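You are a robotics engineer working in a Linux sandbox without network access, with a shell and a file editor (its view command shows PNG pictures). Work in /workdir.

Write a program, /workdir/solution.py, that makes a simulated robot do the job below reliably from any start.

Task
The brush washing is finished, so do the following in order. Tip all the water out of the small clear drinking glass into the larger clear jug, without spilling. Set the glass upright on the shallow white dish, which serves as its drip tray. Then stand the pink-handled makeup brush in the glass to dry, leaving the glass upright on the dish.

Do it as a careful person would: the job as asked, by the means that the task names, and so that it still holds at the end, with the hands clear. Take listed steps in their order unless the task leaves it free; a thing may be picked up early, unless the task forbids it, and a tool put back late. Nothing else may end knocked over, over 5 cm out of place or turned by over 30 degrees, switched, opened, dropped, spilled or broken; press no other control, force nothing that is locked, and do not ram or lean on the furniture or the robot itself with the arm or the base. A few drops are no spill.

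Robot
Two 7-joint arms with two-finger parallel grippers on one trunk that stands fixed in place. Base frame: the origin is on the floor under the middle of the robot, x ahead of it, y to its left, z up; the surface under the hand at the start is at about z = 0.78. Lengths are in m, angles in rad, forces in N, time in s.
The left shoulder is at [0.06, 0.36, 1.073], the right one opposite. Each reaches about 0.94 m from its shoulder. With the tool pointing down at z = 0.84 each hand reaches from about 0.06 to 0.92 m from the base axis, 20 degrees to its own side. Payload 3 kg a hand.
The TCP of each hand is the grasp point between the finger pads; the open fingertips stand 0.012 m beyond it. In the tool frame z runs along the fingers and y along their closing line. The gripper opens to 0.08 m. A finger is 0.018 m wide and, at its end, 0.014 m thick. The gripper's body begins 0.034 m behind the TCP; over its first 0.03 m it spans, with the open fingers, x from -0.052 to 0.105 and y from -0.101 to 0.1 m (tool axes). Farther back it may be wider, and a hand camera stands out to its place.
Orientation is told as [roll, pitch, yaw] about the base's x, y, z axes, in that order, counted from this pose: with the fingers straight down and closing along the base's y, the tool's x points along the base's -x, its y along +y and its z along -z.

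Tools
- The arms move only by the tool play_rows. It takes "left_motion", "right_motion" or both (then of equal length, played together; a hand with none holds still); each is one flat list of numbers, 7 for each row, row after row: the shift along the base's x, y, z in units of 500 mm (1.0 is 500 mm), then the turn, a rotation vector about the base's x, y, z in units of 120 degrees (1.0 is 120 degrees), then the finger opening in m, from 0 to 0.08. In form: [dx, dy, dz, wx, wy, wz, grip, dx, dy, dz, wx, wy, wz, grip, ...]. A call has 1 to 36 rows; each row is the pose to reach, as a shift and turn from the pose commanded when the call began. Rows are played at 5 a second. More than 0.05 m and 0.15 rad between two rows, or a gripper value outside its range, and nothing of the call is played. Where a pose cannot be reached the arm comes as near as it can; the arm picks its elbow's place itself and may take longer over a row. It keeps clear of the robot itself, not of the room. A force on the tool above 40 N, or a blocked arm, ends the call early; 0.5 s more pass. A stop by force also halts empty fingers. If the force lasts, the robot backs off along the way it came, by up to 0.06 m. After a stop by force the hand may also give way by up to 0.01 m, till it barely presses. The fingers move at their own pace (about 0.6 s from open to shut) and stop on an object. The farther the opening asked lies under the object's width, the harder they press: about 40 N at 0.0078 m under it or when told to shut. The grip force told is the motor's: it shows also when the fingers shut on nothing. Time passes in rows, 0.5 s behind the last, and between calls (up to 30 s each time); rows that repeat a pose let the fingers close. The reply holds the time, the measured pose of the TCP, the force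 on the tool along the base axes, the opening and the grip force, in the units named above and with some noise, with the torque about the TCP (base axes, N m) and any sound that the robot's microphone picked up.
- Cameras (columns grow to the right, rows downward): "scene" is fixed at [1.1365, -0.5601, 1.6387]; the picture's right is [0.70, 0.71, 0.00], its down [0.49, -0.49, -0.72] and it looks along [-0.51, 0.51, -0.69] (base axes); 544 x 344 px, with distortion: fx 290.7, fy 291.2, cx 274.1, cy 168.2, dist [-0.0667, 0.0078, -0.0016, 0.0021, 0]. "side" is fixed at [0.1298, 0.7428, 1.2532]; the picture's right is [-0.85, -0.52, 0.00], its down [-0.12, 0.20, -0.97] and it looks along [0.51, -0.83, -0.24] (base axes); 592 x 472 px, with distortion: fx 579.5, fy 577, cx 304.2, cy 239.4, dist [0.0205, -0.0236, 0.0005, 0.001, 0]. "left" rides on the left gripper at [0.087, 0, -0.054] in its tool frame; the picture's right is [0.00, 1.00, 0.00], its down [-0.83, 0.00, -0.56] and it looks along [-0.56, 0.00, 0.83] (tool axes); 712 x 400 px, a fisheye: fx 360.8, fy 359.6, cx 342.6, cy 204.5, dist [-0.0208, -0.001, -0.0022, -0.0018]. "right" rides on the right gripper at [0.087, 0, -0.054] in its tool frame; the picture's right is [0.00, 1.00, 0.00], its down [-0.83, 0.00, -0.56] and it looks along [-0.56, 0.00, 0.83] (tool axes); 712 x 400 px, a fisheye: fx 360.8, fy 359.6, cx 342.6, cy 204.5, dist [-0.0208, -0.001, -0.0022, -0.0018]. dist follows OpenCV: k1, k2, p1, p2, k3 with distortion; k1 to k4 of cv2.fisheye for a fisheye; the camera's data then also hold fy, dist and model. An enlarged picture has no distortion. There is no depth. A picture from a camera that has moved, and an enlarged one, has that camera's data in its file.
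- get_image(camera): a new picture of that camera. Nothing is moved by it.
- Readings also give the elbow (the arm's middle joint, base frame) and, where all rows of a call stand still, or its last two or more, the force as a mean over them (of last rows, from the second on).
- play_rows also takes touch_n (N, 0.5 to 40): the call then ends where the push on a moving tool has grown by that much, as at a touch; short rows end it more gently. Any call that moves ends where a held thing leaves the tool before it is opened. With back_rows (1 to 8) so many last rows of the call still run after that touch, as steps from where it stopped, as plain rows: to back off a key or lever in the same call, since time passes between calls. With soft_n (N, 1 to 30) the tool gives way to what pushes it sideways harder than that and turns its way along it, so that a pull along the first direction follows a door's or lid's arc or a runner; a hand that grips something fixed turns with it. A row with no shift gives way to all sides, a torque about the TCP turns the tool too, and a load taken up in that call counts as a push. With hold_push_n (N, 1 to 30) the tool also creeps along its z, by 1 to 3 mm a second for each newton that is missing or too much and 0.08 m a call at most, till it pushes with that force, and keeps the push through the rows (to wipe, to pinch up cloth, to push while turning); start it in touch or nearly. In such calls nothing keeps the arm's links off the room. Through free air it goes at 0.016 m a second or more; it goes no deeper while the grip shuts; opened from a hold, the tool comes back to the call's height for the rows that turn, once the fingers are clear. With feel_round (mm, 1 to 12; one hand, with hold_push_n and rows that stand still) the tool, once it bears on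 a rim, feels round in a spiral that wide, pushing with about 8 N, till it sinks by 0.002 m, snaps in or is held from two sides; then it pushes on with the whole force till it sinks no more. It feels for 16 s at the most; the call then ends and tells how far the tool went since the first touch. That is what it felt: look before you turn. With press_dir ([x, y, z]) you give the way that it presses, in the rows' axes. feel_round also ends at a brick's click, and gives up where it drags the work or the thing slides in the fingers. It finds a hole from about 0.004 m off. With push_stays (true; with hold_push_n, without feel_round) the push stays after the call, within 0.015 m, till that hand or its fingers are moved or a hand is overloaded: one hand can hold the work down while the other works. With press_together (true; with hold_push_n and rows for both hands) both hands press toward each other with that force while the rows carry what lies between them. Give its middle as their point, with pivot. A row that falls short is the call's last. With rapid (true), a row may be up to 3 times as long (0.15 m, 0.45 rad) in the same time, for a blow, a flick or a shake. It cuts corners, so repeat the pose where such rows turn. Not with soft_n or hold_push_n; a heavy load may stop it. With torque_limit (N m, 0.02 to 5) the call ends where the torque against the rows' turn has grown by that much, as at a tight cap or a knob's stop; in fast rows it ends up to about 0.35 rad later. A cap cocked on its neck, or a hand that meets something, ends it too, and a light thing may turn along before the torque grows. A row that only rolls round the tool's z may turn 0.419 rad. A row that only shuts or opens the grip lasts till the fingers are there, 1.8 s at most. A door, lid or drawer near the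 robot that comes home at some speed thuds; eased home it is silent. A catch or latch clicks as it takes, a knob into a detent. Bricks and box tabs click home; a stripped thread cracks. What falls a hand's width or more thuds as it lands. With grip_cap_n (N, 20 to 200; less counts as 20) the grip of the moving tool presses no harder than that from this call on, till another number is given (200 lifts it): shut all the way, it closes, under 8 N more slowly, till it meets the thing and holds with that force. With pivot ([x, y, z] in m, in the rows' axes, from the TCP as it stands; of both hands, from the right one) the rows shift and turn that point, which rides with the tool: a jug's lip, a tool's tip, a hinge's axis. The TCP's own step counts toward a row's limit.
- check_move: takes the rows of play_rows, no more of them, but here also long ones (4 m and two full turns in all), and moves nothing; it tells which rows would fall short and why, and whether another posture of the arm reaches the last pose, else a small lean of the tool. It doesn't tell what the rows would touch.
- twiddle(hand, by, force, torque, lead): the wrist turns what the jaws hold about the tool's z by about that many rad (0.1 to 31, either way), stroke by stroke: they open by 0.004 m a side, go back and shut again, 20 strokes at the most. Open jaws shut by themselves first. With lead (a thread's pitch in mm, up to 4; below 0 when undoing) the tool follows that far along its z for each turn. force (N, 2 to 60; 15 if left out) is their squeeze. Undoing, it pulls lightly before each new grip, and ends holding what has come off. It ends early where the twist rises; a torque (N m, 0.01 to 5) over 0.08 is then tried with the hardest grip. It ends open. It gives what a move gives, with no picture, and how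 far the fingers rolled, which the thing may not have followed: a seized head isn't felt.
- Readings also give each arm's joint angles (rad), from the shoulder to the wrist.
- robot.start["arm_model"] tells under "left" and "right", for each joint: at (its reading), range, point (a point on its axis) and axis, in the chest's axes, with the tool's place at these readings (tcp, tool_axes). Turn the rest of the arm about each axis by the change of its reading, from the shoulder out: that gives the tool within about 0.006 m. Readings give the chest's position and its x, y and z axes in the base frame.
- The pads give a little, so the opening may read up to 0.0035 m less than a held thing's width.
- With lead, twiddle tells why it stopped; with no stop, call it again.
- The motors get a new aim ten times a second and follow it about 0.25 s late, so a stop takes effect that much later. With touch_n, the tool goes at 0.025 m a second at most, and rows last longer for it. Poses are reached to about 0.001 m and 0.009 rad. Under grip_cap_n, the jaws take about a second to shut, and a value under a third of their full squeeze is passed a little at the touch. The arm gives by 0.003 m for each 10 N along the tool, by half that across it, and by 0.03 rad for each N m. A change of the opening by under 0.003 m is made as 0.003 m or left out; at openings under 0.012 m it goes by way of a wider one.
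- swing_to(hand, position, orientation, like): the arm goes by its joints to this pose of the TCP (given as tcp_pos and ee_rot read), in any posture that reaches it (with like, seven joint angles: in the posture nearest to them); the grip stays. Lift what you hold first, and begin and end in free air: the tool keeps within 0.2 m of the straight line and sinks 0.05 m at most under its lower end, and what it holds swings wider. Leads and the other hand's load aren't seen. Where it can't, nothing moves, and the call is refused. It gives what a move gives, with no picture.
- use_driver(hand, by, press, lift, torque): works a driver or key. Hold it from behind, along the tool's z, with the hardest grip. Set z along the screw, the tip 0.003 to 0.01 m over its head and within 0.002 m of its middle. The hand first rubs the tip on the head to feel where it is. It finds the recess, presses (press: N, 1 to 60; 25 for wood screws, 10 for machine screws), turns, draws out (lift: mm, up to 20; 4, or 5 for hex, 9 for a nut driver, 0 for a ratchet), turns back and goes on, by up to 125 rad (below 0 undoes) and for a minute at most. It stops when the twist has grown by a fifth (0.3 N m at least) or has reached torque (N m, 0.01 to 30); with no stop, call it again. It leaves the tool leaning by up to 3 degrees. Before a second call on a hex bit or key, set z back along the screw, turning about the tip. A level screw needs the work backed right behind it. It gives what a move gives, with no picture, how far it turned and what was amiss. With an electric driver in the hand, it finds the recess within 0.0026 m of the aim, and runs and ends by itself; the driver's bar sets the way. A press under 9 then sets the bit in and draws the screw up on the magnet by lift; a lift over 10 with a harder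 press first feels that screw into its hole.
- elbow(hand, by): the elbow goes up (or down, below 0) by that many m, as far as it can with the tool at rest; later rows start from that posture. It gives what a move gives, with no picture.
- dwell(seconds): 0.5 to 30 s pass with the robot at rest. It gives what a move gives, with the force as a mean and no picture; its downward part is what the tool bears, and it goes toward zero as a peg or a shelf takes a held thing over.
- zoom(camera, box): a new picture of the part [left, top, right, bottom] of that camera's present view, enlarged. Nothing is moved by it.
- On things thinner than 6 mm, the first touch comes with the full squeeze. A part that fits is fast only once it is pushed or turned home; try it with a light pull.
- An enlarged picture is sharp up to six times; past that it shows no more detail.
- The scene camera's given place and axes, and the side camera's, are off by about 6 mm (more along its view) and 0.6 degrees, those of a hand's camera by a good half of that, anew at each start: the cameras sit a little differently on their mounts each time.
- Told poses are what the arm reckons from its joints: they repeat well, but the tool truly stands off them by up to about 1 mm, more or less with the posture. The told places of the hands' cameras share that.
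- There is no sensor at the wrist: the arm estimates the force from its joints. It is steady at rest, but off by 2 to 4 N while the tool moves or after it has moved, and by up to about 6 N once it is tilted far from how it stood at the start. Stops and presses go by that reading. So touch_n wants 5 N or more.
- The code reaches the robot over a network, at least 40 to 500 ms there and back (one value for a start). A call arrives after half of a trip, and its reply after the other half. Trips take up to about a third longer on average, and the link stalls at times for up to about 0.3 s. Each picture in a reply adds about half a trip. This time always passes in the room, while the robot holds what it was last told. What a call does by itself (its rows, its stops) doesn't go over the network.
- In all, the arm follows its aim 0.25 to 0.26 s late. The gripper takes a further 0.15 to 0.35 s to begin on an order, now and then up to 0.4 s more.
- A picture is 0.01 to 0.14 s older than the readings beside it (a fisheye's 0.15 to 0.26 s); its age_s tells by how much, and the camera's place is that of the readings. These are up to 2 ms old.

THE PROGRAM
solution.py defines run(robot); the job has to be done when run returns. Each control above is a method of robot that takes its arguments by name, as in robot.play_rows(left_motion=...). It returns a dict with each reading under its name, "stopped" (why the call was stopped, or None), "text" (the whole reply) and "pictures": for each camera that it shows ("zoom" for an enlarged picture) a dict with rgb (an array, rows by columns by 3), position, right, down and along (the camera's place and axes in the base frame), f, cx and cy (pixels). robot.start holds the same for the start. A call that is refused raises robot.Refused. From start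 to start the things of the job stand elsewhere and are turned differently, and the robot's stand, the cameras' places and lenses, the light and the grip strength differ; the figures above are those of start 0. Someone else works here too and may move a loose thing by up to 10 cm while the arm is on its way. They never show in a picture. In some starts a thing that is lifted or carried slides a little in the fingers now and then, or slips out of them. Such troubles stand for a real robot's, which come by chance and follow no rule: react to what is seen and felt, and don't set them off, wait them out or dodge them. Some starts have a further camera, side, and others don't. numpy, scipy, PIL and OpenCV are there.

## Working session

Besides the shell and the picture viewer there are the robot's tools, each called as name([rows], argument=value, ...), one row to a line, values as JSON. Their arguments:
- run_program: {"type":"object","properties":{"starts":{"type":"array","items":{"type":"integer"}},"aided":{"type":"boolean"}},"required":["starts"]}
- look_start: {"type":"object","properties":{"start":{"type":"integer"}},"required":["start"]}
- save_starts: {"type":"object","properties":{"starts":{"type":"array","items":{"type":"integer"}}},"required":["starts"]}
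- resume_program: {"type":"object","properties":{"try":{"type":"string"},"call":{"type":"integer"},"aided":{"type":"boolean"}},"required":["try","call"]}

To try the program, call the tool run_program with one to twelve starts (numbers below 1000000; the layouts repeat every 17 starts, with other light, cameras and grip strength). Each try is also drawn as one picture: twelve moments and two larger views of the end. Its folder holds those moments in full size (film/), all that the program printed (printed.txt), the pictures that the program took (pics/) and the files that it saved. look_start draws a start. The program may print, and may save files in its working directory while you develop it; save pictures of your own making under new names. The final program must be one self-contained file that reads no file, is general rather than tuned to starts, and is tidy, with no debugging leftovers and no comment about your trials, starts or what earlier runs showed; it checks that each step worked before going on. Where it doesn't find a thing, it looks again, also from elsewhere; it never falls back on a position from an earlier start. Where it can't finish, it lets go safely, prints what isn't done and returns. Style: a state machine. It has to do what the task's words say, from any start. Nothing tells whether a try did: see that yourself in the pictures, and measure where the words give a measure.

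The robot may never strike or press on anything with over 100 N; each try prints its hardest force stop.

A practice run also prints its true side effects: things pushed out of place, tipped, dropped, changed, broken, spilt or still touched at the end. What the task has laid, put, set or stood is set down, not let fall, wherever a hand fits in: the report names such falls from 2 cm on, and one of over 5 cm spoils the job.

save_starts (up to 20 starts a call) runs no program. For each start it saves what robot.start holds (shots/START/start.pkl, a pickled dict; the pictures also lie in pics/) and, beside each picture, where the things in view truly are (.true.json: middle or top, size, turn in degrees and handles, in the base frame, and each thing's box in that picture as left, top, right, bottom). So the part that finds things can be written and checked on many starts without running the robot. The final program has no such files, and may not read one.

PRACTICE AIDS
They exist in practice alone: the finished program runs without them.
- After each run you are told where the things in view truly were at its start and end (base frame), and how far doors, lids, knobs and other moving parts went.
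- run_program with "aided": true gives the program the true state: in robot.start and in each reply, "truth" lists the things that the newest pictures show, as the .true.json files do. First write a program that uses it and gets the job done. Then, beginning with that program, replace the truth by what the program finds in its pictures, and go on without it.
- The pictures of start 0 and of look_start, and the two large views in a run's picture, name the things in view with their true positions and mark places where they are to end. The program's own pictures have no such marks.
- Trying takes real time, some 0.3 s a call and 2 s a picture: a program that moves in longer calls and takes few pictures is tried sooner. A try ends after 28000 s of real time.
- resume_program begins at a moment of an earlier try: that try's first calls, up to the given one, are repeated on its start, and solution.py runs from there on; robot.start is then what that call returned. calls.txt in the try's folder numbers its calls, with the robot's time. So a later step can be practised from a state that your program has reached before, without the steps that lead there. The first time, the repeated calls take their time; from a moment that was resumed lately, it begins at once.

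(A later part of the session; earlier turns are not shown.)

```bash
cd /workdir; cat src/a_head.py src/b_arm.py
```

```text
"""Empty the glass into the jug, set it on the dish and stand the pink brush in it.

The hand nearer to the glass takes it from the side, tips it over the jug and sets it on the dish;
if the dish is out of its reach, it sets the glass down on the way for the other hand to take on.
The hand nearer to the brush takes it by its ferrule and stands it in the glass, bristles up.
Things are found by fitting their shapes to the pictures of the hand cameras.
Lengths are in m, angles in rad, places in the base frame.
"""
from collections import Counter
from enum import Enum, auto
from functools import cached_property
from typing import NamedTuple

import cv2
import numpy as np
from scipy import ndimage
from scipy.spatial.transform import Rotation

# ---------------------------------------------------------------------------------------------
# Sizes of the things
# ---------------------------------------------------------------------------------------------

TABLE = 0.78
GLASS_HEIGHT, GLASS_RIM, GLASS_FOOT, GLASS_FLOOR = 0.095, 0.039, 0.034, 0.007
JUG_HEIGHT, JUG_RIM, JUG_FOOT, JUG_HANDLE = 0.145, 0.060, 0.052, 0.095
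DISH_HEIGHT, DISH_RIM, DISH_FLOOR = 0.024, 0.055, 0.008
BRUSH_LENGTH, BRUSH_HANDLE, BRUSH_LEVEL, BRUSH_SLOPE = 0.173, 0.096, 0.010, 0.09

# ---------------------------------------------------------------------------------------------
# Geometry. A pose is a pair: position and rotation matrix (the tool's axes as columns).
# ---------------------------------------------------------------------------------------------

UP = np.array([0.0, 0.0, 1.0])
FINGERS_DOWN = np.diag([-1.0, 1.0, -1.0])
rad = np.radians


def unit(v):
    return np.asarray(v, float) / np.linalg.norm(v)


def at(place, z):
    return np.array([place[0], place[1], z])


def apart(a, b):
    """Horizontal distance of two places."""
    return float(np.hypot(a[0] - b[0], a[1] - b[1]))


def clear_of(spots, discs):
    """Those of the spots that lie outside all of the discs (middle, radius)."""
    return spots[[all(apart(spot, middle) > radius for middle, radius in discs) for spot in spots]]


def heading(yaw):
    return np.stack([np.cos(yaw), np.sin(yaw), np.zeros_like(yaw)], -1)


def bearing(way):
    return np.arctan2(way[..., 1], way[..., 0])


def aim(yaw, dip):
    """Tool axes with the fingers pointing toward yaw, dip below level, and the camera on top."""
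    z = heading(yaw) * np.cos(dip) - UP * np.sin(dip)
    x = heading(yaw) * np.sin(dip) + UP * np.cos(dip)
    return np.column_stack([x, np.cross(z, x), z])


def turn_between(start, end):
    return Rotation.from_matrix(end @ np.swapaxes(start, -1, -2)).as_rotvec()


def raised(pose, by):
    return pose[0] + by * UP, pose[1]


def backed(pose, by):
    return pose[0] - by * pose[1][:, 2], pose[1]


def blend(a, b, shares):
    """Poses at the given shares of the straight way from pose a to pose b."""
    turns = Rotation.from_rotvec(np.outer(shares, turn_between(a[1], b[1]))).as_matrix()
    return [(a[0] + s * (b[0] - a[0]), t @ a[1]) for s, t in zip(shares, turns)]


def steps_between(a, b, step, swing):
    far = np.linalg.norm(b[0] - a[0]) / step
    return max(1, int(np.ceil(max(far, np.linalg.norm(turn_between(a[1], b[1])) / swing))))


class Hold(NamedTuple):
    """How a long thing sits in the fingers: its base (tool frame), and the hand's dip when it is upright."""
    base: np.ndarray
    dip: float
    length: float
    radius: float

    @classmethod
    def of(cls, tool, base, up, length, radius):
        up = up @ tool[1]
        return cls((base - tool[0]) @ tool[1], np.arctan2(-up[2], up[0]), length, radius)

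    @property
    def up(self):
        return np.array([np.cos(self.dip), 0, -np.sin(self.dip)])

    @property
    def top(self):
        return self.base + self.length * self.up

    @property
    def balls(self):
        along = np.linspace(self.radius, self.length - self.radius, 4)[:, None]
        return np.c_[self.base + along * self.up, np.full(4, self.radius)]

    def tool(self, base, yaw, lean):
        """Tool pose that has the thing's base at a place, leaning toward yaw."""
        axes = aim(yaw, self.dip + lean)
        return base - axes @ self.base, axes


# ---------------------------------------------------------------------------------------------
# Arm model and planning
# ---------------------------------------------------------------------------------------------

# Balls (x, y, z, radius in the tool frame) that cover gripper, camera and wrist.
HAND_BALLS = np.array(
    [(0, y, -0.055, 0.022) for y in (-0.082, -0.04, 0, 0.04, 0.082)]
    + [(0, y, -0.08, 0.03) for y in (-0.075, -0.03, 0.03, 0.075)]
    + [(-0.035, 0, -0.062, 0.02), (0.087, 0, -0.054, 0.018)]
    + [(0, y, -0.125, 0.03) for y in (-0.065, 0.065)]
    + [(0, y, -0.012, 0.013) for y in (-0.05, 0.05)]
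    + [(0, 0, z, 0.047) for z in (-0.14, -0.18, -0.22, -0.25)])
HEEL = np.array([-0.052, 0.0, -0.044])  # front corner of the gripper's body, opposite the camera
NO_LOAD = np.zeros((0, 4))
LEAST_ROOM = -0.02  # the balls and the obstacles are drawn generously


class Arm:
    """Kinematics of one arm, for many postures at once."""

    def __init__(self, model, chest, chest_axes):
        self.zero = np.array(model["at"])
        self.low, self.high = np.array(model["range"]).T
        self.points = chest + np.array(model["point"]) @ chest_axes
        self.axes = np.array([unit(a) for a in model["axis"]]) @ chest_axes
        self.tcp = chest + np.array(model["tcp"]) @ chest_axes
        self.tool = Rotation.from_matrix((np.array(model["tool_axes"]) @ chest_axes).T).as_matrix()
        self.skews = np.array([np.cross(np.eye(3), a) for a in self.axes])
        self.shoulder, elbow, wrist = self.points[[0, 3, 4]]
        fore = self.axes[4] * np.sign(self.axes[4] @ (wrist - elbow))
        side = -self.axes[5] * np.sign(self.shoulder[1])  # the forearms curve round the inside of the wrists
        self.link_balls = [
            (2, (self.shoulder + elbow) / 2, 0.08), (3, elbow + 0.045 * self.axes[3], 0.07),
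            (3, elbow - 0.045 * self.axes[3], 0.07), (3, wrist - 0.33 * fore, 0.07),
            (4, wrist - 0.24 * fore, 0.062), (4, wrist - 0.16 * fore + 0.05 * side, 0.045),
            (4, wrist - 0.09 * fore + 0.08 * side, 0.04), (4, wrist + 0.08 * side, 0.052),
            (4, wrist, 0.056)]

    def frames(self, q):
        """How each link is turned and shifted from the model's posture."""
        change = np.atleast_2d(q) - self.zero
        turn, shift = np.tile(np.eye(3), (len(change), 1, 1)), np.zeros((len(change), 3))
        turns, shifts = [], []
        for angle, skew, point in zip(change.T[..., None, None], self.skews, self.points):
            joint = np.eye(3) + np.sin(angle) * skew + (1 - np.cos(angle)) * (skew @ skew)
            shift = shift + np.einsum("nij,nj->ni", turn, point - joint @ point)
            turn = turn @ joint
            turns.append(turn)
            shifts.append(shift)
        return np.stack(turns, 1), np.stack(shifts, 1)

    def forward(self, q):
        """Tool positions, tool axes and Jacobians."""
        turns, shifts = self.frames(q)
        tcp = turns[:, 6] @ self.tcp + shifts[:, 6]
        axes = np.einsum("nkij,kj->nki", turns, self.axes)
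        points = np.einsum("nkij,kj->nki", turns, self.points) + shifts
        jacobian = np.concatenate([np.cross(axes, tcp[:, None] - points), axes], 2)
        return tcp, turns[:, 6] @ self.tool, jacobian.transpose(0, 2, 1)

    def pose(self, q):
        position, axes, _ = self.forward(q)
        return position[0], axes[0]

    def solve(self, q, position, axes, rounds):
        """Postures near q that reach the poses by least joint motion, and by how much they miss."""
        q = np.array(np.atleast_2d(q), float)
        low, high = self.low + 0.03, self.high - 0.03
        weight = np.array([1, 1, 1, 0.3, 0.3, 0.3])
        for left in range(rounds, -1, -1):
            now, now_axes, jacobian = self.forward(q)
            miss = np.c_[position - now, turn_between(now_axes, axes)] * weight
            if not left:
                return q, np.linalg.norm(miss, axis=1)
            free = np.ones(q.shape, bool)
            for _ in range(2):
                j = jacobian * weight[:, None] * free[:, None]
                jt = j.transpose(0, 2, 1)
                step = (jt @ np.linalg.solve(j @ jt + 1e-4 * np.eye(6), miss[..., None]))[..., 0]
                free &= ~(((q <= low) & (step < 0)) | ((q >= high) & (step > 0)))
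            step *= np.minimum(1, 0.4 / (np.abs(step).max(1, keepdims=True) + 1e-9))
            q = np.clip(q + step, low, high)

    def balls(self, q, load=NO_LOAD):
        """Centres and radii of the balls that cover the links, then the hand and its load."""
        tool_balls = [(6, self.tcp + self.tool @ b[:3], b[3]) for b in np.r_[HAND_BALLS, load]]
        links, centres, radii = map(np.array, zip(*self.link_balls, *tool_balls))
        turns, shifts = self.frames(q)
        return np.einsum("nkij,kj->nki", turns[:, links], centres) + shifts[:, links], radii


def gap_to_post(centres, radii, post):
    """Least distance of each set of balls from an upright cylinder (x, y, radius, top)."""
    out = np.hypot(centres[..., 0] - post[0], centres[..., 1] - post[1]) - post[2]
    over = centres[..., 2] - post[3]
    gap = np.hypot(np.maximum(out, 0), np.maximum(over, 0)) + np.minimum(np.maximum(out, over), 0)
    return (gap - radii).min(-1)


class Choice(NamedTuple):
    """A way to do a step: its least clearance, its label and the arm's posture at its first pose."""
    room: float = -np.inf
    label: object = None
    posture: np.ndarray = None


class Planner:
    """Chooses among ways to do a step, for one arm, with the other arm where it is now."""

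    def __init__(self, arm, q, other, other_q, posts, clutter):
        self.arm, self.q, self.posts, self.clutter = arm, q, posts, clutter
        self.bases = [(*a.shoulder[:2], 0.11, a.shoulder[2] + 0.08) for a in (arm, other)]
        centres, self.other_radii = other.balls(other_q)
        self.other_centres = centres[0]

    def room(self, q, load=NO_LOAD):
        """Least clearance of each posture from the table, the things and the robot."""
        centres, radii = self.arm.balls(q, load)
        links = len(self.arm.link_balls)
        gaps = [(centres[:, :links, 2] - radii[:links]).min(1) - TABLE]
        gaps += [gap_to_post(centres, radii, post) for post in self.posts]
        # The heights of the clutter are guessed, so it weighs against a way but never rules it out.
        gaps += [np.maximum(gap_to_post(centres, radii, post), -0.015) for post in self.clutter]
        gaps += [gap_to_post(centres[:, 5:], radii[5:], base) - 0.02 for base in self.bases]
        between = np.linalg.norm(centres[:, :, None] - self.other_centres, axis=-1)
        gaps.append((between - radii[:, None] - self.other_radii).min((1, 2)) - 0.04)
        return np.min(gaps, 0)

    def choose(self, options, from_here):
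        """Pick the best of the options (label, cost, key poses).

        The arm follows the key poses in straight lines, from its present posture or from any.
        """
        arm = self.arm
        ways = [way if from_here else way[::-1] for _, _, way in options]
        paths = [[way[0]] for way in ways]
        for k in range(len(ways[0]) - 1):
            n = max(steps_between(way[k], way[k + 1], 0.05, 0.2) for way in ways)
            for path, way in zip(paths, ways):
                path += blend(way[k], way[k + 1], np.arange(1, n + 1) / n)
        places = np.array([[pose[0] for pose in path] for path in paths])
        axes = np.array([[pose[1] for pose in path] for path in paths])

        seeds = self.q[None]
        if not from_here:
            count = max(30, 600 // len(options))
            spread = np.random.default_rng(0).uniform(arm.low, arm.high, (count, 7))
            seeds = np.r_[seeds, spread * [0.5, 0.7, 0.4, 1, 1, 1, 1]]
        which = np.repeat(np.arange(len(options)), len(seeds))
        q = np.tile(seeds, (len(options), 1))
        room, slack, elbow = np.full((3, len(q)), np.inf)
        for k in range(places.shape[1]):
            q, miss = arm.solve(q, places[which, k], axes[which, k], 3 if k else 30)
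            good = miss < 0.002
            if not good.any():
                return Choice()
            q, which, room, slack, elbow = (a[good] for a in (q, which, room, slack, elbow))
            room = np.minimum(room, self.room(q))
            stretch = q[:, 3:4] - 0.45
            slack = np.minimum(slack, np.c_[q - arm.low, arm.high - q, stretch].min(1))
            elbow = np.minimum(elbow, arm.balls(q)[0][:, 1:3, 2].mean(1) - arm.shoulder[2])

        cost = np.array([option[1] for option in options])[which]
        cost = cost + 40 * np.maximum(0.04 - room, 0) + 60 * np.maximum(0.005 - room, 0)
        cost += 2 * np.maximum(0.35 - slack, 0) + 4 * np.maximum(0.17 - elbow, 0)
        if not from_here:
            cost += 0.05 * np.abs(q - self.q).sum(1) + 0.15 * np.abs(q[:, 2])
        cost[room < LEAST_ROOM] = np.inf
        best = int(np.argmin(cost))
        self.report = (cost[best], room[best], slack[best], elbow[best])  #DEV
        return Choice(room[best], options[which[best]][0], self.q if from_here else q[best])

    def route(self, goal, load):
        """Postures that lead to the goal by the joints, lifted where the way would hang low."""
        hops = int(np.ceil(np.abs(goal - self.q).max() / 1.3))
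        best_room, best_stops = -np.inf, None
        for lift in (0.0, 0.06, 0.12, 0.2, 0.3):
            stops = np.linspace(self.q, goal, max(hops, 3 if lift else 1) + 1)
            if lift:
                places, axes, _ = self.arm.forward(stops[1:-1])
                stops[1:-1] = self.arm.solve(stops[1:-1], places + lift * UP, axes, 20)[0]
            way = np.concatenate([np.linspace(a, b, 12) for a, b in zip(stops, stops[1:])])
            centres, radii = self.arm.balls(way, load)
            height = (centres[..., 2] - radii).min(1) - TABLE - JUG_HEIGHT
            room = np.minimum(height, self.room(way, load))
            if room.min() > best_room + 0.005:
                best_room, best_stops = room.min(), stops[1:]
            if best_room > min(0.04, room[0] - 0.01, room[-1] - 0.01):
                break
        return best_stops


# ---------------------------------------------------------------------------------------------
# Moving and sensing
# ---------------------------------------------------------------------------------------------

OPEN = 0.08
GENTLE = 0.018  # length of a row with water in the glass


class Setback(Exception):
    """A step did not work out as planned."""


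class Hand:
    """One arm with its gripper and camera. Both hands share the newest readings and the scene."""

    def __init__(self, robot, side, readings, scene):
        self.robot, self.side, self.readings, self.scene = robot, side, readings, scene
        self.arm = Arm(robot.start["arm_model"][side], np.array(robot.start["chest position"]),
                       np.array(robot.start["chest axes"]))
        self.sign = 1 if side == "left" else -1
        self.other = None
        self.opening = OPEN
        self.hold = self.taken_at = None
        self.mount_errors = []

    def call(self, control, **arguments):
        try:
            reply = getattr(self.robot, control)(**arguments)
        except self.robot.Refused as refusal:
            raise Setback(f"{control} was refused: {refusal}") from None
        self.readings.update(reply)
        return reply

    def read(self, name):
        return np.array(self.readings[f"{self.side}_{name}"], float)

    @property
    def pose(self):
        return self.read("tcp_pos"), Rotation.from_euler("xyz", self.read("ee_rot")).as_matrix() @ FINGERS_DOWN

    def look(self):
        picture = self.call("get_image", camera=self.side)["pictures"][self.side]
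        if self.opening == OPEN and len(self.mount_errors) < 4:
            self.mount_errors.append(mount_error(View(picture, 0), self.pose))
        return View(picture, self.pose[1] @ np.median(self.mount_errors, 0))

    def planner(self, posts=(), clutter=()):
        return Planner(self.arm, self.read("joint angles"), self.other.arm, self.other.read("joint angles"),
                       posts, clutter)

    def weigh(self, options, target=None, from_here=False):
        """The best of the options. Only the thing named as target may be touched."""
        planner = self.planner(self.scene.posts(but=target), self.scene.clutter_near(options[0][2]))
        return planner.choose(options, from_here)

    def plan(self, options, target=None, from_here=False):
        choice = self.weigh(options, target, from_here)
        if choice.room < LEAST_ROOM:
            self.scene.forget(target)  # it may have been mistaken, so it is looked for anew
            raise Setback(f"the {self.side} arm has no free way")
        return choice

    def go_to(self, options, target=None):
        """Go by the joints, through free air, to the first pose of the best option. Returns its label."""
        _, label, posture = self.plan(options, target)
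        if np.abs(posture - self.read("joint angles")).max() < 0.1:
            self.glide(self.arm.pose(posture))
            return label
        for stop in self.planner(self.scene.posts()).route(posture, self.hold.balls if self.hold else NO_LOAD):
            self.swing(stop)
        return label

    def swing(self, posture, halvings=3):
        """Swing to the posture, in shorter stages if the robot finds no way in one."""
        position, axes = self.arm.pose(posture)
        angles = Rotation.from_matrix(axes @ FINGERS_DOWN).as_euler("xyz")
        try:
            self.call("swing_to", hand=self.side, position=position.tolist(), orientation=angles.tolist(),
                      like=posture.tolist())
        except Setback:
            if not halvings:
                raise
            self.swing((self.read("joint angles") + posture) / 2, halvings - 1)
            self.swing(posture, halvings - 1)
        self.expect((position, axes))

    def play(self, poses, **options):
        """Play the poses as rows. Tells whether they ran to their end."""
        for first in range(0, len(poses), 36):
            here, axes = self.pose
            rows = [np.r_[(p - here) / 0.5, turn_between(axes, r) / rad(120), self.opening]
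                    for p, r in poses[first:first + 36]]
            motion = {f"{self.side}_motion": np.concatenate(rows).tolist()}
            if self.call("play_rows", **motion, **options)["stopped"]:
                return False
        return True

    def expect(self, goal, within=0.01):
        if self.readings["stopped"]:
            raise Setback(self.readings["stopped"])
        if steps_between(self.pose, goal, within, 6 * within) > 1:
            raise Setback(f"the {self.side} hand fell short of its goal")

    def glide(self, goal, step=0.025, within=0.01):
        """Go to the pose in a straight line, easing in and out."""
        n = steps_between(self.pose, goal, step, 3.4 * step)
        self.play(blend(self.pose, goal, (1 - np.cos(np.pi * np.arange(1, n + 1) / n)) / 2))
        self.expect(goal, within)

    def feel(self, goal, step, force):
        """Go slowly toward the pose until something is touched. Tells how much of the way is left."""
        n = steps_between(self.pose, goal, step, 0.05)
        self.play(blend(self.pose, goal, np.arange(1, n + 1) / n), touch_n=force)
        return float(np.linalg.norm(self.pose[0] - goal[0]))

    def rise(self, height):
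        position, axes = self.pose
        if position[2] < height - 0.01:
            self.glide((at(position, height), axes), GENTLE, 0.04)

    def fingers(self, opening, **options):
        self.opening = opening
        self.play([self.pose] * 2, **options)

    @property
    def grips(self):
        """Whether something is between the shut fingers."""
        return self.read("grip_width") > 0.005 and self.read("grip_force") > 5

    def take(self, hold, force, widths):
        """Shut the fingers on a thing that is as wide as expected, or let go of it again."""
        opening = self.opening
        self.fingers(0, grip_cap_n=force)
        if not (self.grips and widths[0] < self.read("grip_width") < widths[1]):
            self.let_go(opening)
            raise Setback(f"the {self.side} hand got no proper grip")
        self.hold, self.taken_at = hold, self.pose

    def lower(self, goal, past, force):
        """Let the held thing down till it bears, at most so far past the goal."""
        self.feel(raised(goal, 0.012), 0.005, 10)
        if self.feel(raised(goal, -past), 0.0015, force) > past + 0.004 and self.grips:
            self.feel(raised(goal, -past), 0.001, force)
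        if not self.grips or self.pose[0][2] > goal[0][2] + 0.012:
            raise Setback(f"the {self.side} hand's load did not come down on its place")

    def let_go(self, opening):
        self.fingers(opening)
        self.hold = None
        self.glide(backed(self.pose, 0.065), 0.012)
```

```bash
cd /workdir; cat src/c_view.py src/d_find.py
```

```text
# ---------------------------------------------------------------------------------------------
# Pictures
# ---------------------------------------------------------------------------------------------

# Edges of a finger pad with the gripper open: pairs of ends, in the tool frame.
PAD_EDGES = 0.001 * np.array([
    [(9.5, 37.5, 8.9), (9.5, 47.0, 9.7)], [(9.5, 48.7, 8.0), (9.5, 48.9, -3.0)],
    [(7.0, 48.7, -4.5), (-7.0, 48.7, -4.3)], [(-9.5, 47.5, -4.5), (-9.5, 41.5, -4.3)],
    [(-9.5, 40.2, -3.3), (-9.5, 40.2, 0.0)], [(-2.5, 37.3, 4.5), (2.0, 36.8, 7.0)]])


def blurred(image, pixels):
    return cv2.GaussianBlur(image.astype(np.float32), (0, 0), pixels)


def sample(image, pixels):
    """Values of the image at the pixels (..., n, 2); zero outside of it."""
    rows = pixels.reshape(-1, pixels.shape[-2], 2).astype(np.float32)
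    values = [cv2.remap(image, rows[k:k + 30000], None, cv2.INTER_LINEAR) for k in range(0, len(rows), 30000)]
    return np.concatenate(values).reshape(pixels.shape[:-1] + image.shape[2:])


def lattice(*axes):
    return np.stack(np.meshgrid(*axes, indexing="ij"), -1)


def climb(score, start, step, reach=1, halvings=5):
    """Maximise the score over a lattice round the start, then over ever finer ones."""
    best, step = np.array(start, float), np.array(step, float)
    reach = np.broadcast_to(reach, best.shape)
    for _ in range(60):
        trials = best + step * lattice(*[np.arange(-n, n + 1) for n in reach]).reshape(-1, len(best))
        values = score(trials)
        if values.max() > values[len(values) // 2]:
            best = trials[np.argmax(values)]
        elif halvings:
            step, halvings = step / 2, halvings - 1
        else:
            break
        reach = np.minimum(reach, 1)
    return best, float(values.max())


class View:
    """A fisheye picture with its camera, prepared for fitting shapes to it."""

    def __init__(self, picture, shift):
        self.rgb = picture["rgb"].astype(np.float32)
        self.log = np.log(self.rgb + 12)
        self.position = picture["position"] + shift
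        axes = np.column_stack([picture["right"], picture["down"], picture["along"]])
        self.axes = Rotation.from_matrix(axes).as_matrix()
        self.focus = np.array([picture["f"], picture["fy"]])
        self.centre = np.array([picture["cx"], picture["cy"]])
        self.lens = np.r_[picture["dist"][::-1], 1]
        self.blurred_edges = {}

    def project(self, points):
        ray = (points - self.position) @ self.axes
        off = np.hypot(ray[..., 0], ray[..., 1]) + 1e-9
        angle = np.minimum(np.arctan2(off, ray[..., 2]), 1.5)
        scale = angle * np.polyval(self.lens, angle ** 2) / off
        return self.centre + self.focus * ray[..., :2] * scale[..., None]

    def at(self, image, points):
        return sample(image, self.project(points))

    @cached_property
    def lit(self):
        """One where the picture shows something."""
        return (blurred(self.rgb.max(2), 3) > 15).astype(np.float32)

    @cached_property
    def edges(self):
        """Sharp edges of colourless things, as unit vectors at twice the angle of their normals."""
        usable = (self.lit > 0) & (self.rgb.max(2) < 250)
        square = power = 0
        for image, blur in ((self.log.mean(2), 1.0), (self.log[..., 0] - self.log[..., 2], 1.5)):
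            down, right = np.gradient(blurred(image, blur) - blurred(image, 4.5 * blur))
            slope = right + 1j * down
            grain = np.percentile(np.abs(slope[usable]) ** 2, 25) + 1e-6 / blur ** 2
            square, power = square + slope ** 2 / grain, power + np.abs(slope) ** 2 / grain
        gaudy = ndimage.binary_dilation(self.chroma > 0.5, iterations=3)
        field = 1.6 * square / (power + blurred(power, 2.5) + 6) * ~gaudy
        return np.dstack([field.real, field.imag])

    def support(self, points, tangents, blur):
        """How well the picture's edges run along a curve at each of its points (-1 to 1)."""
        if blur not in self.blurred_edges:
            self.blurred_edges[blur] = blurred(self.edges, blur)
        pixels = self.project(points)
        along = self.project(points + 0.0005 * tangents) - pixels
        twice = 2 * np.arctan2(along[..., 1], along[..., 0])
        field = sample(self.blurred_edges[blur], pixels)
        return -field[..., 0] * np.cos(twice) - field[..., 1] * np.sin(twice)

    def strike(self, points):
        """Rub out the edges along a curve that is accounted for."""
        kept = np.ones(self.rgb.shape[:2], np.uint8)
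        cv2.polylines(kept, [np.round(self.project(points)).astype(np.int32)], False, 0, 4)
        self.edges *= kept[..., None]
        self.blurred_edges.clear()

    @cached_property
    def colours(self):
        """Redness, blueness and lightness as log ratios to the white table top."""
        top = lattice(np.arange(0.3, 1.0, 0.02), np.arange(-0.6, 0.6, 0.02), [TABLE]).reshape(-1, 3)
        seen = self.at(self.log, top)
        seen = seen[seen.min(1) > 3]
        white = np.median(seen[seen.sum(1) >= np.percentile(seen.sum(1), 70)], 0)
        red, green, blue = np.moveaxis(self.log - white, 2, 0)
        return np.dstack([red - green, blue - green, (red + green + blue) / 3])

    @cached_property
    def chroma(self):
        return np.linalg.norm(blurred(self.colours[..., :2], 1.5), axis=2)

    @cached_property
    def bare(self):
        """One where the picture looks like the bare table top."""
        return ((self.chroma < 0.09) & (blurred(self.colours[..., 2], 1.5) > -0.45)).astype(np.float32)

    @cached_property
    def pink(self):
        redness, blueness, lightness = np.moveaxis(blurred(self.colours, 0.8), 2, 0)
        return np.clip(np.minimum(redness, 3 * blueness + 0.08) / 0.3, 0, 1) * (lightness > -1.1)

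    @cached_property
    def dark(self):
        return np.clip(-self.colours[..., 2] - 0.3, 0, 1) * self.lit


def mount_error(view, pose):
    """How far the camera truly is from its told place (tool axes), judged by the open finger pads."""
    along = PAD_EDGES[:, 1] - PAD_EDGES[:, 0]
    points = (PAD_EDGES[:, 0] + np.linspace(0, 1, 8)[:, None, None] * along).reshape(-1, 3)
    along = np.tile(along, (8, 1))
    points = pose[0] + np.r_[points, points * [1, -1, 1]] @ pose[1].T
    along = np.r_[along, along * [-1, 1, -1]] @ pose[1].T
    outward = (view.project(points + 0.01 * along) - view.project(points))[:, ::-1] * [1, -1]
    outward /= np.linalg.norm(outward, axis=1, keepdims=True)
    shift = np.zeros(3)
    for blur, reach in ((3, 8), (1.5, 1)):
        light = blurred(np.sqrt(view.rgb.mean(2)), blur)

        def contrast(shifts):
            pixels = view.project(points - (shifts @ pose[1].T)[:, None])
            step = sample(light, pixels + blur * outward) - sample(light, pixels - blur * outward)
            return np.arctan(step / 3).mean(1)

        shift, _ = climb(contrast, shift, 0.0015, reach)
    return shift


# ---------------------------------------------------------------------------------------------
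# Finding things
# ---------------------------------------------------------------------------------------------

LEAST_CLARITY = 0.8  # of a thing whose place isn't known
FARTHEST = 0.86  # what stands farther ahead is out of the arms' working reach


class Sighting(NamedTuple):
    """The best fit of a thing to a picture. From a clarity of one on, hardly anything else fits so well."""
    clarity: float = 0.0
    place: np.ndarray = None
    way: np.ndarray = None


def best_borne_out(sightings):
    """The clearest of the sightings at the place that most of them agree on."""
    def credit(one):
        alike = [other for other in sightings if apart(other.place, one.place) < 0.025]
        return sum(max(other.clarity - LEAST_CLARITY, 0) for other in alike), one.clarity

    return max(sightings, key=credit)


def circle(count):
    """Radial and tangential directions of a level circle."""
    radial = heading(np.linspace(0, 2 * np.pi, count, endpoint=False))
    return radial, np.cross(UP, radial)


def pitched(angles):
    return Rotation.from_rotvec(np.outer(angles, [0, 1, 0])).as_matrix()


class Outline:
    """Edges of a round thing: rings (weight, radius, possible heights), maybe a wall (foot, rim, height)."""

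    def __init__(self, clear_score, rings, wall=None):
        self.clear_score, self.rings, self.wall = clear_score, rings, wall

    def clarity(self, view, feet, blur, count=48, axes=np.eye(3)):
        """How well the picture shows the thing with its foot at each of the places."""
        turn = np.swapaxes(axes, -1, -2)
        radial, tangents = circle(count)
        weights, supports = [], []
        for weight, radius, *heights in self.rings:
            rings = [feet[:, None] + (radius * radial + z * UP) @ turn for z in heights]
            supports.append(np.max([view.support(r, tangents @ turn, blur).mean(1) for r in rings], 0))
            weights.append(weight)
        if self.wall:
            points, rise = self.sides(view, feet, count // 4)
            supports.append((view.support(points, rise, blur) * rise[..., 2]).mean(1))
            weights.append(0.5)
        return np.average(supports, 0, weights) / self.clear_score

    def sides(self, view, feet, count):
        """Points and directions of the two lines where the view grazes the wall."""
        foot, rim, height = self.wall
        eye = view.position - feet
        graze = (foot + (rim - foot) * eye[:, 2] / height) / np.hypot(eye[:, 0], eye[:, 1])
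        radial = heading(bearing(eye)[:, None] + np.arccos(np.minimum(graze, 1))[:, None] * [-1, 1])
        radial = np.repeat(radial, count, 1)
        rise = (rim - foot) * radial + height * UP
        shares = np.tile(np.linspace(0.15, 0.95, count), 2)[:, None]
        return feet[:, None] + foot * radial + shares * rise, rise / height * (graze < 0.9)[:, None, None]

    def find(self, view, around, reach):
        """Look for the thing, upright on the table, with its foot within reach of a place."""
        step = np.linalg.norm(view.position - around) / 110
        span = np.arange(-reach, reach, step)
        feet = around + lattice(span, span, [0.0])[:, :, 0]
        scores = self.clarity(view, feet.reshape(-1, 3), 2, 16).reshape(feet.shape[:2])
        peaks = ndimage.maximum_filter(scores, 5) == scores
        feet, scores = feet[peaks], scores[peaks]
        likely = self.plausible(view, feet)
        fits = [climb(lambda trials: self.clarity(view, trials, 1.2), foot, step / 2, (2, 2, 0), 3)
                for foot in feet[likely][np.argsort(-scores[likely])[:4]]]
        foot, clarity = max(fits, key=lambda fit: fit[1], default=(around, 0.0))
        return Sighting(clarity, foot)

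    def plausible(self, view, feet):
        """Whether at each place something colourless stands on the table, within the arms' reach."""
        radial, (_, radius, height) = circle(24)[0], self.rings[0]
        mouth = radius * np.r_[0.4 * radial, 0.55 * radial, 0.7 * radial] + height * UP
        colourless = view.at(view.chroma, feet[:, None] + mouth).mean(1) < 0.3
        on_table = view.at(view.bare, feet[:, None] + 0.085 * radial).mean(1) > 0.2
        return colourless & on_table & (feet[:, 0] < FARTHEST)

    def strike(self, view, foot):
        """Rub out the thing's edges, so that they aren't taken for those of another."""
        radial = heading(np.linspace(0, 2 * np.pi, 49))
        for _, radius, *heights in self.rings:
            for z in heights:
                view.strike(foot + radius * radial + z * UP)
        if self.wall:
            for side in np.split(self.sides(view, foot[None], 8)[0][0], 2):
                view.strike(side)


GLASS_WALL = (GLASS_FOOT, GLASS_RIM, GLASS_HEIGHT)
FULL_GLASS = Outline(0.43, [(1.3, 0.0385, 0.094), (0.4, 0.032, 0.021, 0.024, 0.027), (0.4, 0.033, 0.004)], GLASS_WALL)
EMPTY_GLASS = Outline(0.40, [(1.3, 0.0385, 0.094), (0.3, 0.032, 0.002)], GLASS_WALL)
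HELD_GLASS = Outline(0.17, [(1, 0.0364, 0.095), (0.7, 0.0305, 0.006)])
JUG = Outline(0.39, [(1, 0.0585, 0.145), (0.7, 0.050, 0.033, 0.038, 0.043, 0.048), (0.7, 0.0515, 0.007)],
              (JUG_FOOT, JUG_RIM, JUG_HEIGHT))
DISH = Outline(0.48, [(2, 0.0535, 0.023), (0.7, 0.030, 0.009)])


def find_handle(views, jug):
    """Place of the upright bar of the jug's handle, or None if the pictures leave it in doubt."""
    bars = jug + JUG_HANDLE * circle(72)[0]
    scores = 0
    for view in views:
        across = np.cross(UP, heading(bearing(bars - view.position)))
        for side in (-0.007, 0.007):
            points = (bars + side * across)[:, None] + np.linspace(0.035, 0.12, 12)[:, None] * UP
            scores = scores + view.support(points, UP, 1.2).mean(1)
        arm = jug + (bars - jug)[:, None] * np.linspace(0.7, 0.95, 6)[:, None] + 0.135 * UP
        scores = scores + view.support(arm, (bars - jug)[:, None] / JUG_HANDLE, 3).mean(1) * 2
    best = int(np.argmax(scores))
    rival = np.roll(scores, -best)[6:-5].max()
    return bars[best] if scores[best] > 1.4 * rival else None


def find_held_glass(view, tool, hold):
    """How the glass sits now, since it may slide and pitch between the pads; None if it isn't seen."""
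    def poses(trials):
        axes = pitched(np.pi / 2 + trials[:, 3])
        return trials[:, :3] - GLASS_HEIGHT * axes[..., 2], axes

    def score(trials, blur):
        feet, axes = poses(trials)
        pitching = (trials[:, 3] - hold.dip) / 0.4
        return HELD_GLASS.clarity(view, tool[0] + feet @ tool[1].T, blur, 64, tool[1] @ axes) - pitching ** 2

    start = [GLASS_HEIGHT / 4, 0, hold.top[2], hold.dip]
    fit, _ = climb(lambda trials: score(trials, 5), start, (0.002, 0.002, 0.002, 0.07), (15, 1, 8, 2), 2)
    fit, clarity = climb(lambda trials: score(trials, 3), fit, (0.0007, 0.0005, 0.0007, 0.015), 2, 2)
    return hold._replace(base=poses(fit[None])[0][0], dip=fit[3]) if clarity > 1 else None


def water_tint(view, tool, hold):
    """How blue the front of the held glass's floor looks, where water gathers as it leans forward."""
    spots = lattice(np.linspace(0.008, 0.022, 6), np.linspace(-0.014, 0.014, 9), [GLASS_FLOOR]).reshape(-1, 3)
    spots = hold.base + (spots * [-1, 1, 1]) @ pitched(np.pi / 2 + hold.dip)[0].T
    redness, blueness, _ = view.at(view.colours, tool[0] + spots @ tool[1].T).T
    return float(np.median(blueness - redness))


def find_clutter(views, front):
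    """Places of the coloured or dark things that stand on the table, from so far ahead on."""
    spots = lattice(np.arange(front, 1.1, 0.005), np.arange(-0.75, 0.75, 0.005), [TABLE + 0.015])[:, :, 0]
    seen, plain = np.zeros((2, *spots.shape[:2]), bool)
    for view in views:
        redness, blueness, lightness = np.moveaxis(view.at(view.colours, spots), 2, 0)
        shown = view.at(view.lit, spots) > 0.99
        seen |= shown
        plain |= shown & (redness < 0.2) & (blueness > -0.25) & (lightness > -0.8)
    return np.unique(np.round(spots[seen & ~plain][:, :2] / 0.02), axis=0) * 0.02


def brush_score(view, tips, ways, head_weight=0.5):
    """How well the picture shows the brush with the tip of its handle there and its bristles that way."""
    across = np.cross(ways, tips - view.position)
    across /= np.linalg.norm(across, axis=1, keepdims=True) + 1e-9

    def mean(image, along, aside):
        spots = lattice(along, aside).reshape(-1, 2)
        points = tips[:, None] + spots[:, :1] * ways[:, None] + spots[:, 1:] * across[:, None]
        return view.at(image, points).mean(1)

    handle = 0.002 + (BRUSH_HANDLE - 0.004) * np.linspace(0, 1, 24) ** 1.5
    past = np.linspace(0, 0.02, 6)
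    pink = mean(view.pink, handle, [-0.003, 0, 0.003]) - mean(view.pink, handle[::2], [-0.012, 0.012])
    pink -= 0.7 * mean(view.pink, np.r_[-past, BRUSH_HANDLE + past], [0.0])
    head = mean(view.dark, BRUSH_HANDLE + np.linspace(0.04, 0.07, 4), [-0.008, 0, 0.008])
    return pink * (1 + head_weight * head)


def find_lying_brush(view, around, reach):
    """Look for the brush on the table: the middle of its pink handle and the way to its bristles."""
    def score(trials):
        ways = heading(trials[:, 3]) + BRUSH_SLOPE * UP
        return brush_score(view, trials[:, :3] - BRUSH_HANDLE / 2 * ways, ways)

    span = np.arange(-reach, reach, 0.004)
    middles = at(around, TABLE + BRUSH_LEVEL) + lattice(span, span, [0.0]).reshape(-1, 3)
    middles = middles[np.argsort(-view.at(view.pink, middles[:, None])[:, 0])[:600]]
    yaws = rad(np.arange(0, 360, 7.5))
    trials = np.c_[np.repeat(middles, len(yaws), 0), np.tile(yaws, len(middles))]
    fit, value = climb(score, trials[np.argmax(score(trials))], (0.002, 0.002, 0, 0.04), (2, 2, 0, 2), 3)
    return Sighting(value / 0.75, fit[:3], unit(heading(fit[3]) + BRUSH_SLOPE * UP))


def find_held_brush(view, tool, hold):
    """How the brush sits now, since it may slide and pitch between the pads; None if it isn't seen."""
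    def lines(trials):
        turns = pitched(trials[:, 2])
        ways = turns @ hold.up
        return turns @ hold.base + trials[:, :1] * ways + trials[:, 1:2] * np.cross(ways, [0, 1, 0]), ways

    def score(trials):
        tips, ways = lines(trials)
        # One picture hardly tells depth, so of like fits the one nearest to the known hold wins.
        change = np.sum((trials / [0.06, 0.02, 0.9]) ** 2, 1)
        return brush_score(view, tool[0] + tips @ tool[1].T, ways @ tool[1].T, 0) - change

    fit, value = climb(score, np.zeros(3), (0.003, 0.003, 0.05), (10, 4, 10), 3)
    return hold._replace(base=lines(fit[None])[0][0], dip=hold.dip + fit[2]) if value > 0.35 else None


def brush_stands(views, glass):
    """Whether the pictures show the brush standing in the glass."""
    def score(trials):
        ways = np.c_[trials[:, 2:], np.ones(len(trials))]
        ways /= np.linalg.norm(ways, axis=1, keepdims=True)
        tips = glass + np.c_[trials[:, :2], np.full(len(trials), GLASS_FLOOR)]
        mouths = trials[:, :2] + (GLASS_HEIGHT - GLASS_FLOOR) * trials[:, 2:]
        inside = np.maximum(np.hypot(*trials[:, :2].T), np.hypot(*mouths.T)) < GLASS_RIM + 0.003
        return inside * np.min([brush_score(view, tips, ways) for view in views], 0)

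    return climb(score, np.zeros(4), (0.008, 0.008, 0.12, 0.12), (4, 4, 6, 6), 3)[1] > 0.15
```

```bash
cd /workdir; cat dev/t_slip.py; cat dev/build.sh; cat dev/hooks.py; ls runs/029_start207 runs/029_start207/*/ | head -80; cut -c1-260 runs/029_start207/calls.txt | head -40
```

```text
class View:
    def __init__(s,p,shift): s.p=p
import pickle
def run(robot):
    if 'arm_model' not in robot.start: robot.start['arm_model']=MODEL
    rd=dict(robot.start); L,R=Hand(robot,'left',rd),Hand(robot,'right',rd); L.other,R.other=R,L
    L.fingers(.065); out=[f"{L.width} {L.read('grip_force')}"]
    try: L.glide(raised(L.pose,.19),step=.01)
    except Setback as e: out.append(str(e))
    t=[t for t in rd['truth'] if t['name']=='rinse glass'][0]; p,Q=L.pose
    out.append(f"{rd['time']} z {p[2]:.3f} w {L.width} f {L.read('grip_force')} F {L.read('ft_force')} in {np.round(Q.T@(np.array(t['centre'])-p),4)} tilt {t['tilt']} yaw {t['yaw']} {rd['stopped']}")
    L.look()
    open('dbg.txt','w').write('\n'.join(out))
#!/bin/bash
cd /workdir
if [ "$1" = final ]; then cat src/a_head.py src/c_view.py src/d_find.py src/b_arm.py src/e_job.py | grep -v '#DEV' > solution.py
else cat src/a_head.py src/c_view.py src/d_find.py src/b_arm.py src/e_job.py dev/hooks.py > solution.py; fi
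python -c "import ast;ast.parse(open('solution.py').read())" && wc -l solution.py


def dip_of(axes):
    return np.arctan2(-axes[2, 2], axes[2, 0])


import pickle, sys, time, traceback
np.set_printoptions(precision=4, suppress=True, linewidth=220)
_LOG, _TXT = [], []
def _say(*a): _TXT.append(' '.join(str(x) for x in a))
def _where():
    f = sys._getframe(2)
    while f and f.f_code.co_name not in [s.name.lower() for s in State]: f = f.f_back
    return f.f_code.co_name if f else '?'
_count = Counter(); _JOB = []
def _wrap(owner, name, after):
    old = owner[name] if isinstance(owner, dict) else getattr(owner, name)
    def new(*a, **k):
        r = old(*a, **k); after(r, *a, **k); return r
    if isinstance(owner, dict): owner[name] = new
    else: setattr(owner, name, new)
def _truth(rd):
    T = {}
    for t in rd.get('truth') or []:
        if t['name'] in ('rinse glass', 'water jug', 'trinket dish'): T[t['name']] = dict(t)
        if t['name'] == 'makeup brush': T.setdefault('brushes', []).append(dict(t))
    return T
_T = {}
def _look(v, h):
    st = _where(); _count[st, h.side] += 1; name = f"{st}_{h.side[0].upper()}{_count[st, h.side]}"
    _T.update(_truth(h.readings)); sc = h.scene
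    _LOG.append((name, h.side, h.readings['pictures'][h.side], dict(T=dict(_T), pose=h.pose, other=h.other.pose, shift=np.median(h.mount_errors, 0), places=dict(sc.places), hold=h.hold and tuple(h.hold), ohold=h.other.hold and tuple(h.other.hold))))
    _say('LOOK', name, 't', h.readings['time'], h.pose[0], 'w', h.read('grip_width'), 'F', h.read('ft_force'), 'q', h.read('joint angles'))
_wrap(Hand, 'look', _look)
def _err(name, place):
    t = _T.get({'jug': 'water jug', 'glass': 'rinse glass', 'dish': 'trinket dish'}.get(name))
    if not t: return ''
    c = np.array(t['centre']) - (.0135 * heading(rad(t['yaw'])) if name == 'jug' else 0)
    return f"err {((place - c)[:2] * 1e3).round(1)}"
_wrap(Scene, 'find', lambda r, s, v, name, around, reach: _say('   find', name, reach, f'{r.clarity:.2f}', r.place, '' if r.way is None else np.degrees(bearing(r.way)).round(1), f'd {apart(r.place, around) * 1e3:.1f}' if reach < .3 else '', _err(name, r.place)))
_wrap(Planner, 'choose', lambda r, s, *a: _say('   plan', r.label if not isinstance(r.label, float) else np.degrees(r.label).round(), r.posture, np.array(getattr(s, 'report', 0)), len(s.clutter)))
def _hold(r, v, tool, h):
    e = ''
    if r and r.radius > .03 and 'rinse glass' in _T:
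        t = _T['rinse glass']; e = f"err {((tool[0] + tool[1] @ (r.base + .0477 * r.up) - t['centre']) @ tool[1] * 1e3).round(1)} tilt {np.degrees(dip_of(tool[1]) - r.dip):.1f} true {t['tilt']}"
    _say('   held', r and ((r.base - h.base) * 1e3).round(1), r and ((r.top - h.top) * 1e3).round(1), r and np.degrees([r.dip - h.dip, r.dip]).round(1), e)
_wrap(globals(), 'find_held_glass', _hold); _wrap(globals(), 'find_held_brush', _hold)
for _n in ('water_tint', 'brush_stands', 'find_handle'): _wrap(globals(), _n, lambda r, *a, _n=_n: _say('  ', _n, r))
_wrap(Hand, 'feel', lambda r, h, *a: _say('   feel left', round(r, 4), 'F', h.read('ft_force'), (h.readings['stopped'] or '')[:100]))
_wrap(Hand, 'fingers', lambda r, h, *a, **k: _say('   fingers', h.read('grip_width'), h.read('grip_force')))
_print = print
def print(*a): _print(*a); _say('PRINT', *a)
def run(robot):
    try: Job(robot).run()
    except Exception: _say(traceback.format_exc()); raise
    finally:
        pickle.dump(_LOG, open('log.pkl', 'wb')); open('dbg.txt', 'w').write('\n'.join(_TXT) + '\n')
runs/029_start207:
calls.txt
film
film.png
pics
printed.txt
solution.py

runs/029_start207/film/:
00_0s.png
01_12s.png
02_24s.png
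03_44s.png
04_55s.png
05_68s.png
06_80s.png
07_93s.png
08_107s.png
09_126s.png
10_143s.png
11_162s.png

runs/029_start207/pics/:
000_left.json
000_left.png
000_right.json
000_right.png
000_scene.json
000_scene.png
000_side.json
000_side.png
002_left.json
002_left.png
005_right.json
005_right.png
012_left.json
012_left.png
014_left.json
014_left.png
017_left.json
017_left.png
020_left.json
020_left.png
030_left.json
030_left.png
034_right.json
034_right.png
036_left.json
036_left.png
039_right.json
039_right.png
042_right.json
042_right.png
044_left.json
044_left.png
047_right.json
047_right.png
049_left.json
049_left.png
052_right.json
052_right.png
054_left.json
054_left.png
057_right.json
057_right.png
059_right.json
059_right.png
062_left.json
062_left.png
064_right.json
064_right.png
067_left.json
067_left.png
069_right.json
069_right.png
072_left.json
072_left.png
074_right.json
074_right.png
077_right.json
1 1.8 s swing_to
2 2.1 s get_image
3 6.5 s swing_to
4 6.8 s get_image
5 11.8 s swing_to
6 13.8 s swing_to
7 19.4 s swing_to
8 21.4 s swing_to
9 21.7 s get_image
10 24.2 s play_rows
11 24.5 s get_image
12 27.1 s play_rows
13 27.4 s get_image
14 31.9 s play_rows
15 32.1 s get_image
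16 34.8 s play_rows
17 37.1 s play_rows
18 38.3 s play_rows
19 39.7 s play_rows
20 41.7 s play_rows
21 44.5 s swing_to
22 46.9 s swing_to
23 47.2 s get_image
24 49.8 s swing_to
25 51.9 s swing_to
26 52.1 s get_image
27 54.6 s swing_to
28 54.9 s get_image
29 57.5 s swing_to
30 57.8 s get_image
31 61.1 s swing_to
32 61.4 s get_image
33 64.3 s swing_to
34 64.6 s get_image
35 68.0 s swing_to
36 68.3 s get_image
37 70.5 s swing_to
38 70.8 s get_image
39 73.7 s swing_to
40 74.0 s get_image
```

```bash
cd /workdir; cat runs/029_start207/printed.txt | head; for r in 029_start207 030_start216 030_start220; do echo $r; ls runs/$r/pics | grep png | head -16 | tr '\n' ' '; echo; sed -n 13,45p runs/$r/calls.txt | tr '\n' ';'; echo; done
python - <<'E'
import cv2, numpy as np
ims=[cv2.imread(f'/workdir/runs/029_start207/pics/{n}_left.png') for n in ('012','014','017','020')]
cv2.imwrite('/tmp/a.png',np.vstack([np.hstack(ims[:2]),np.hstack(ims[2:])]))
E
```

```text
TAKE_GLASS: stopped in row 8 (left hand): the held thing left the tool; the commanded pose is now the measured one
The left hand has lost its load.
SURVEY: not found: glass
SURVEY: not found: glass
SURVEY: not found: glass
SURVEY: not found: glass
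SURVEY: not found: glass
Not done: emptying the glass into the jug; setting the glass on the dish; standing the brush in the glass
029_start207
000_left.png 000_right.png 000_scene.png 000_side.png 002_left.png 005_right.png 012_left.png 014_left.png 017_left.png 020_left.png 030_left.png 034_right.png 036_left.png 039_right.png 042_right.png 044_left.png 
13 27.4 s get_image;14 31.9 s play_rows;15 32.1 s get_image;16 34.8 s play_rows;17 37.1 s play_rows;18 38.3 s play_rows;19 39.7 s play_rows;20 41.7 s play_rows;21 44.5 s swing_to;22 46.9 s swing_to;23 47.2 s get_image;24 49.8 s swing_to;25 51.9 s swing_to;26 52.1 s get_image;27 54.6 s swing_to;28 54.9 s get_image;29 57.5 s swing_to;30 57.8 s get_image;31 61.1 s swing_to;32 61.4 s get_image;33 64.3 s swing_to;34 64.6 s get_image;35 68.0 s swing_to;36 68.3 s get_image;37 70.5 s swing_to;38 70.8 s get_image;39 73.7 s swing_to;40 74.0 s get_image;41 76.6 s swing_to;42 76.9 s get_image;43 80.0 s swing_to;44 80.3 s get_image;45 84.2 s swing_to;
030_start216
000_left.png 000_right.png 000_scene.png 000_side.png 002_left.png 005_right.png 012_left.png 014_left.png 017_left.png 019_left.png 029_left.png 032_right.png 035_left.png 038_right.png 040_right.png 043_left.png 
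13 25.6 s get_image;14 29.9 s play_rows;15 30.1 s get_image;16 32.7 s play_rows;17 35.8 s play_rows;18 36.8 s play_rows;19 38.5 s play_rows;20 41.4 s swing_to;21 43.7 s swing_to;22 43.9 s get_image;23 46.7 s swing_to;24 48.7 s swing_to;25 48.9 s get_image;26 51.6 s swing_to;27 51.8 s get_image;28 54.3 s swing_to;29 54.5 s get_image;30 57.9 s swing_to;31 58.1 s get_image;32 61.0 s swing_to;33 61.2 s get_image;34 64.5 s swing_to;35 64.8 s get_image;36 66.9 s swing_to;37 67.1 s get_image;38 70.0 s swing_to;39 70.2 s get_image;40 72.7 s swing_to;41 72.9 s get_image;42 76.2 s swing_to;43 76.3 s get_image;44 80.2 s swing_to;45 80.4 s get_image;
030_start220
000_left.png 000_right.png 000_scene.png 000_side.png 002_left.png 005_right.png 007_left.png 010_right.png 012_right.png 015_left.png 018_right.png 025_left.png 027_left.png 030_left.png 032_left.png 042_left.png 
13 30.4 s swing_to;14 30.7 s get_image;15 35.5 s swing_to;16 37.3 s swing_to;17 41.5 s swing_to;18 43.4 s swing_to;19 43.6 s get_image;20 45.9 s play_rows;21 46.1 s get_image;22 48.4 s play_rows;23 48.6 s get_image;24 53.1 s play_rows;25 53.3 s get_image;26 56.1 s play_rows;27 57.9 s play_rows;28 59.0 s play_rows;29 60.7 s play_rows;30 62.4 s play_rows;31 65.0 s swing_to;32 67.2 s swing_to;33 67.4 s get_image;34 70.0 s swing_to;35 72.0 s swing_to;36 72.2 s get_image;37 74.7 s swing_to;38 74.9 s get_image;39 77.2 s swing_to;40 77.5 s get_image;41 80.5 s swing_to;42 80.7 s get_image;43 83.4 s swing_to;44 83.6 s get_image;45 86.9 s swing_to;
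```

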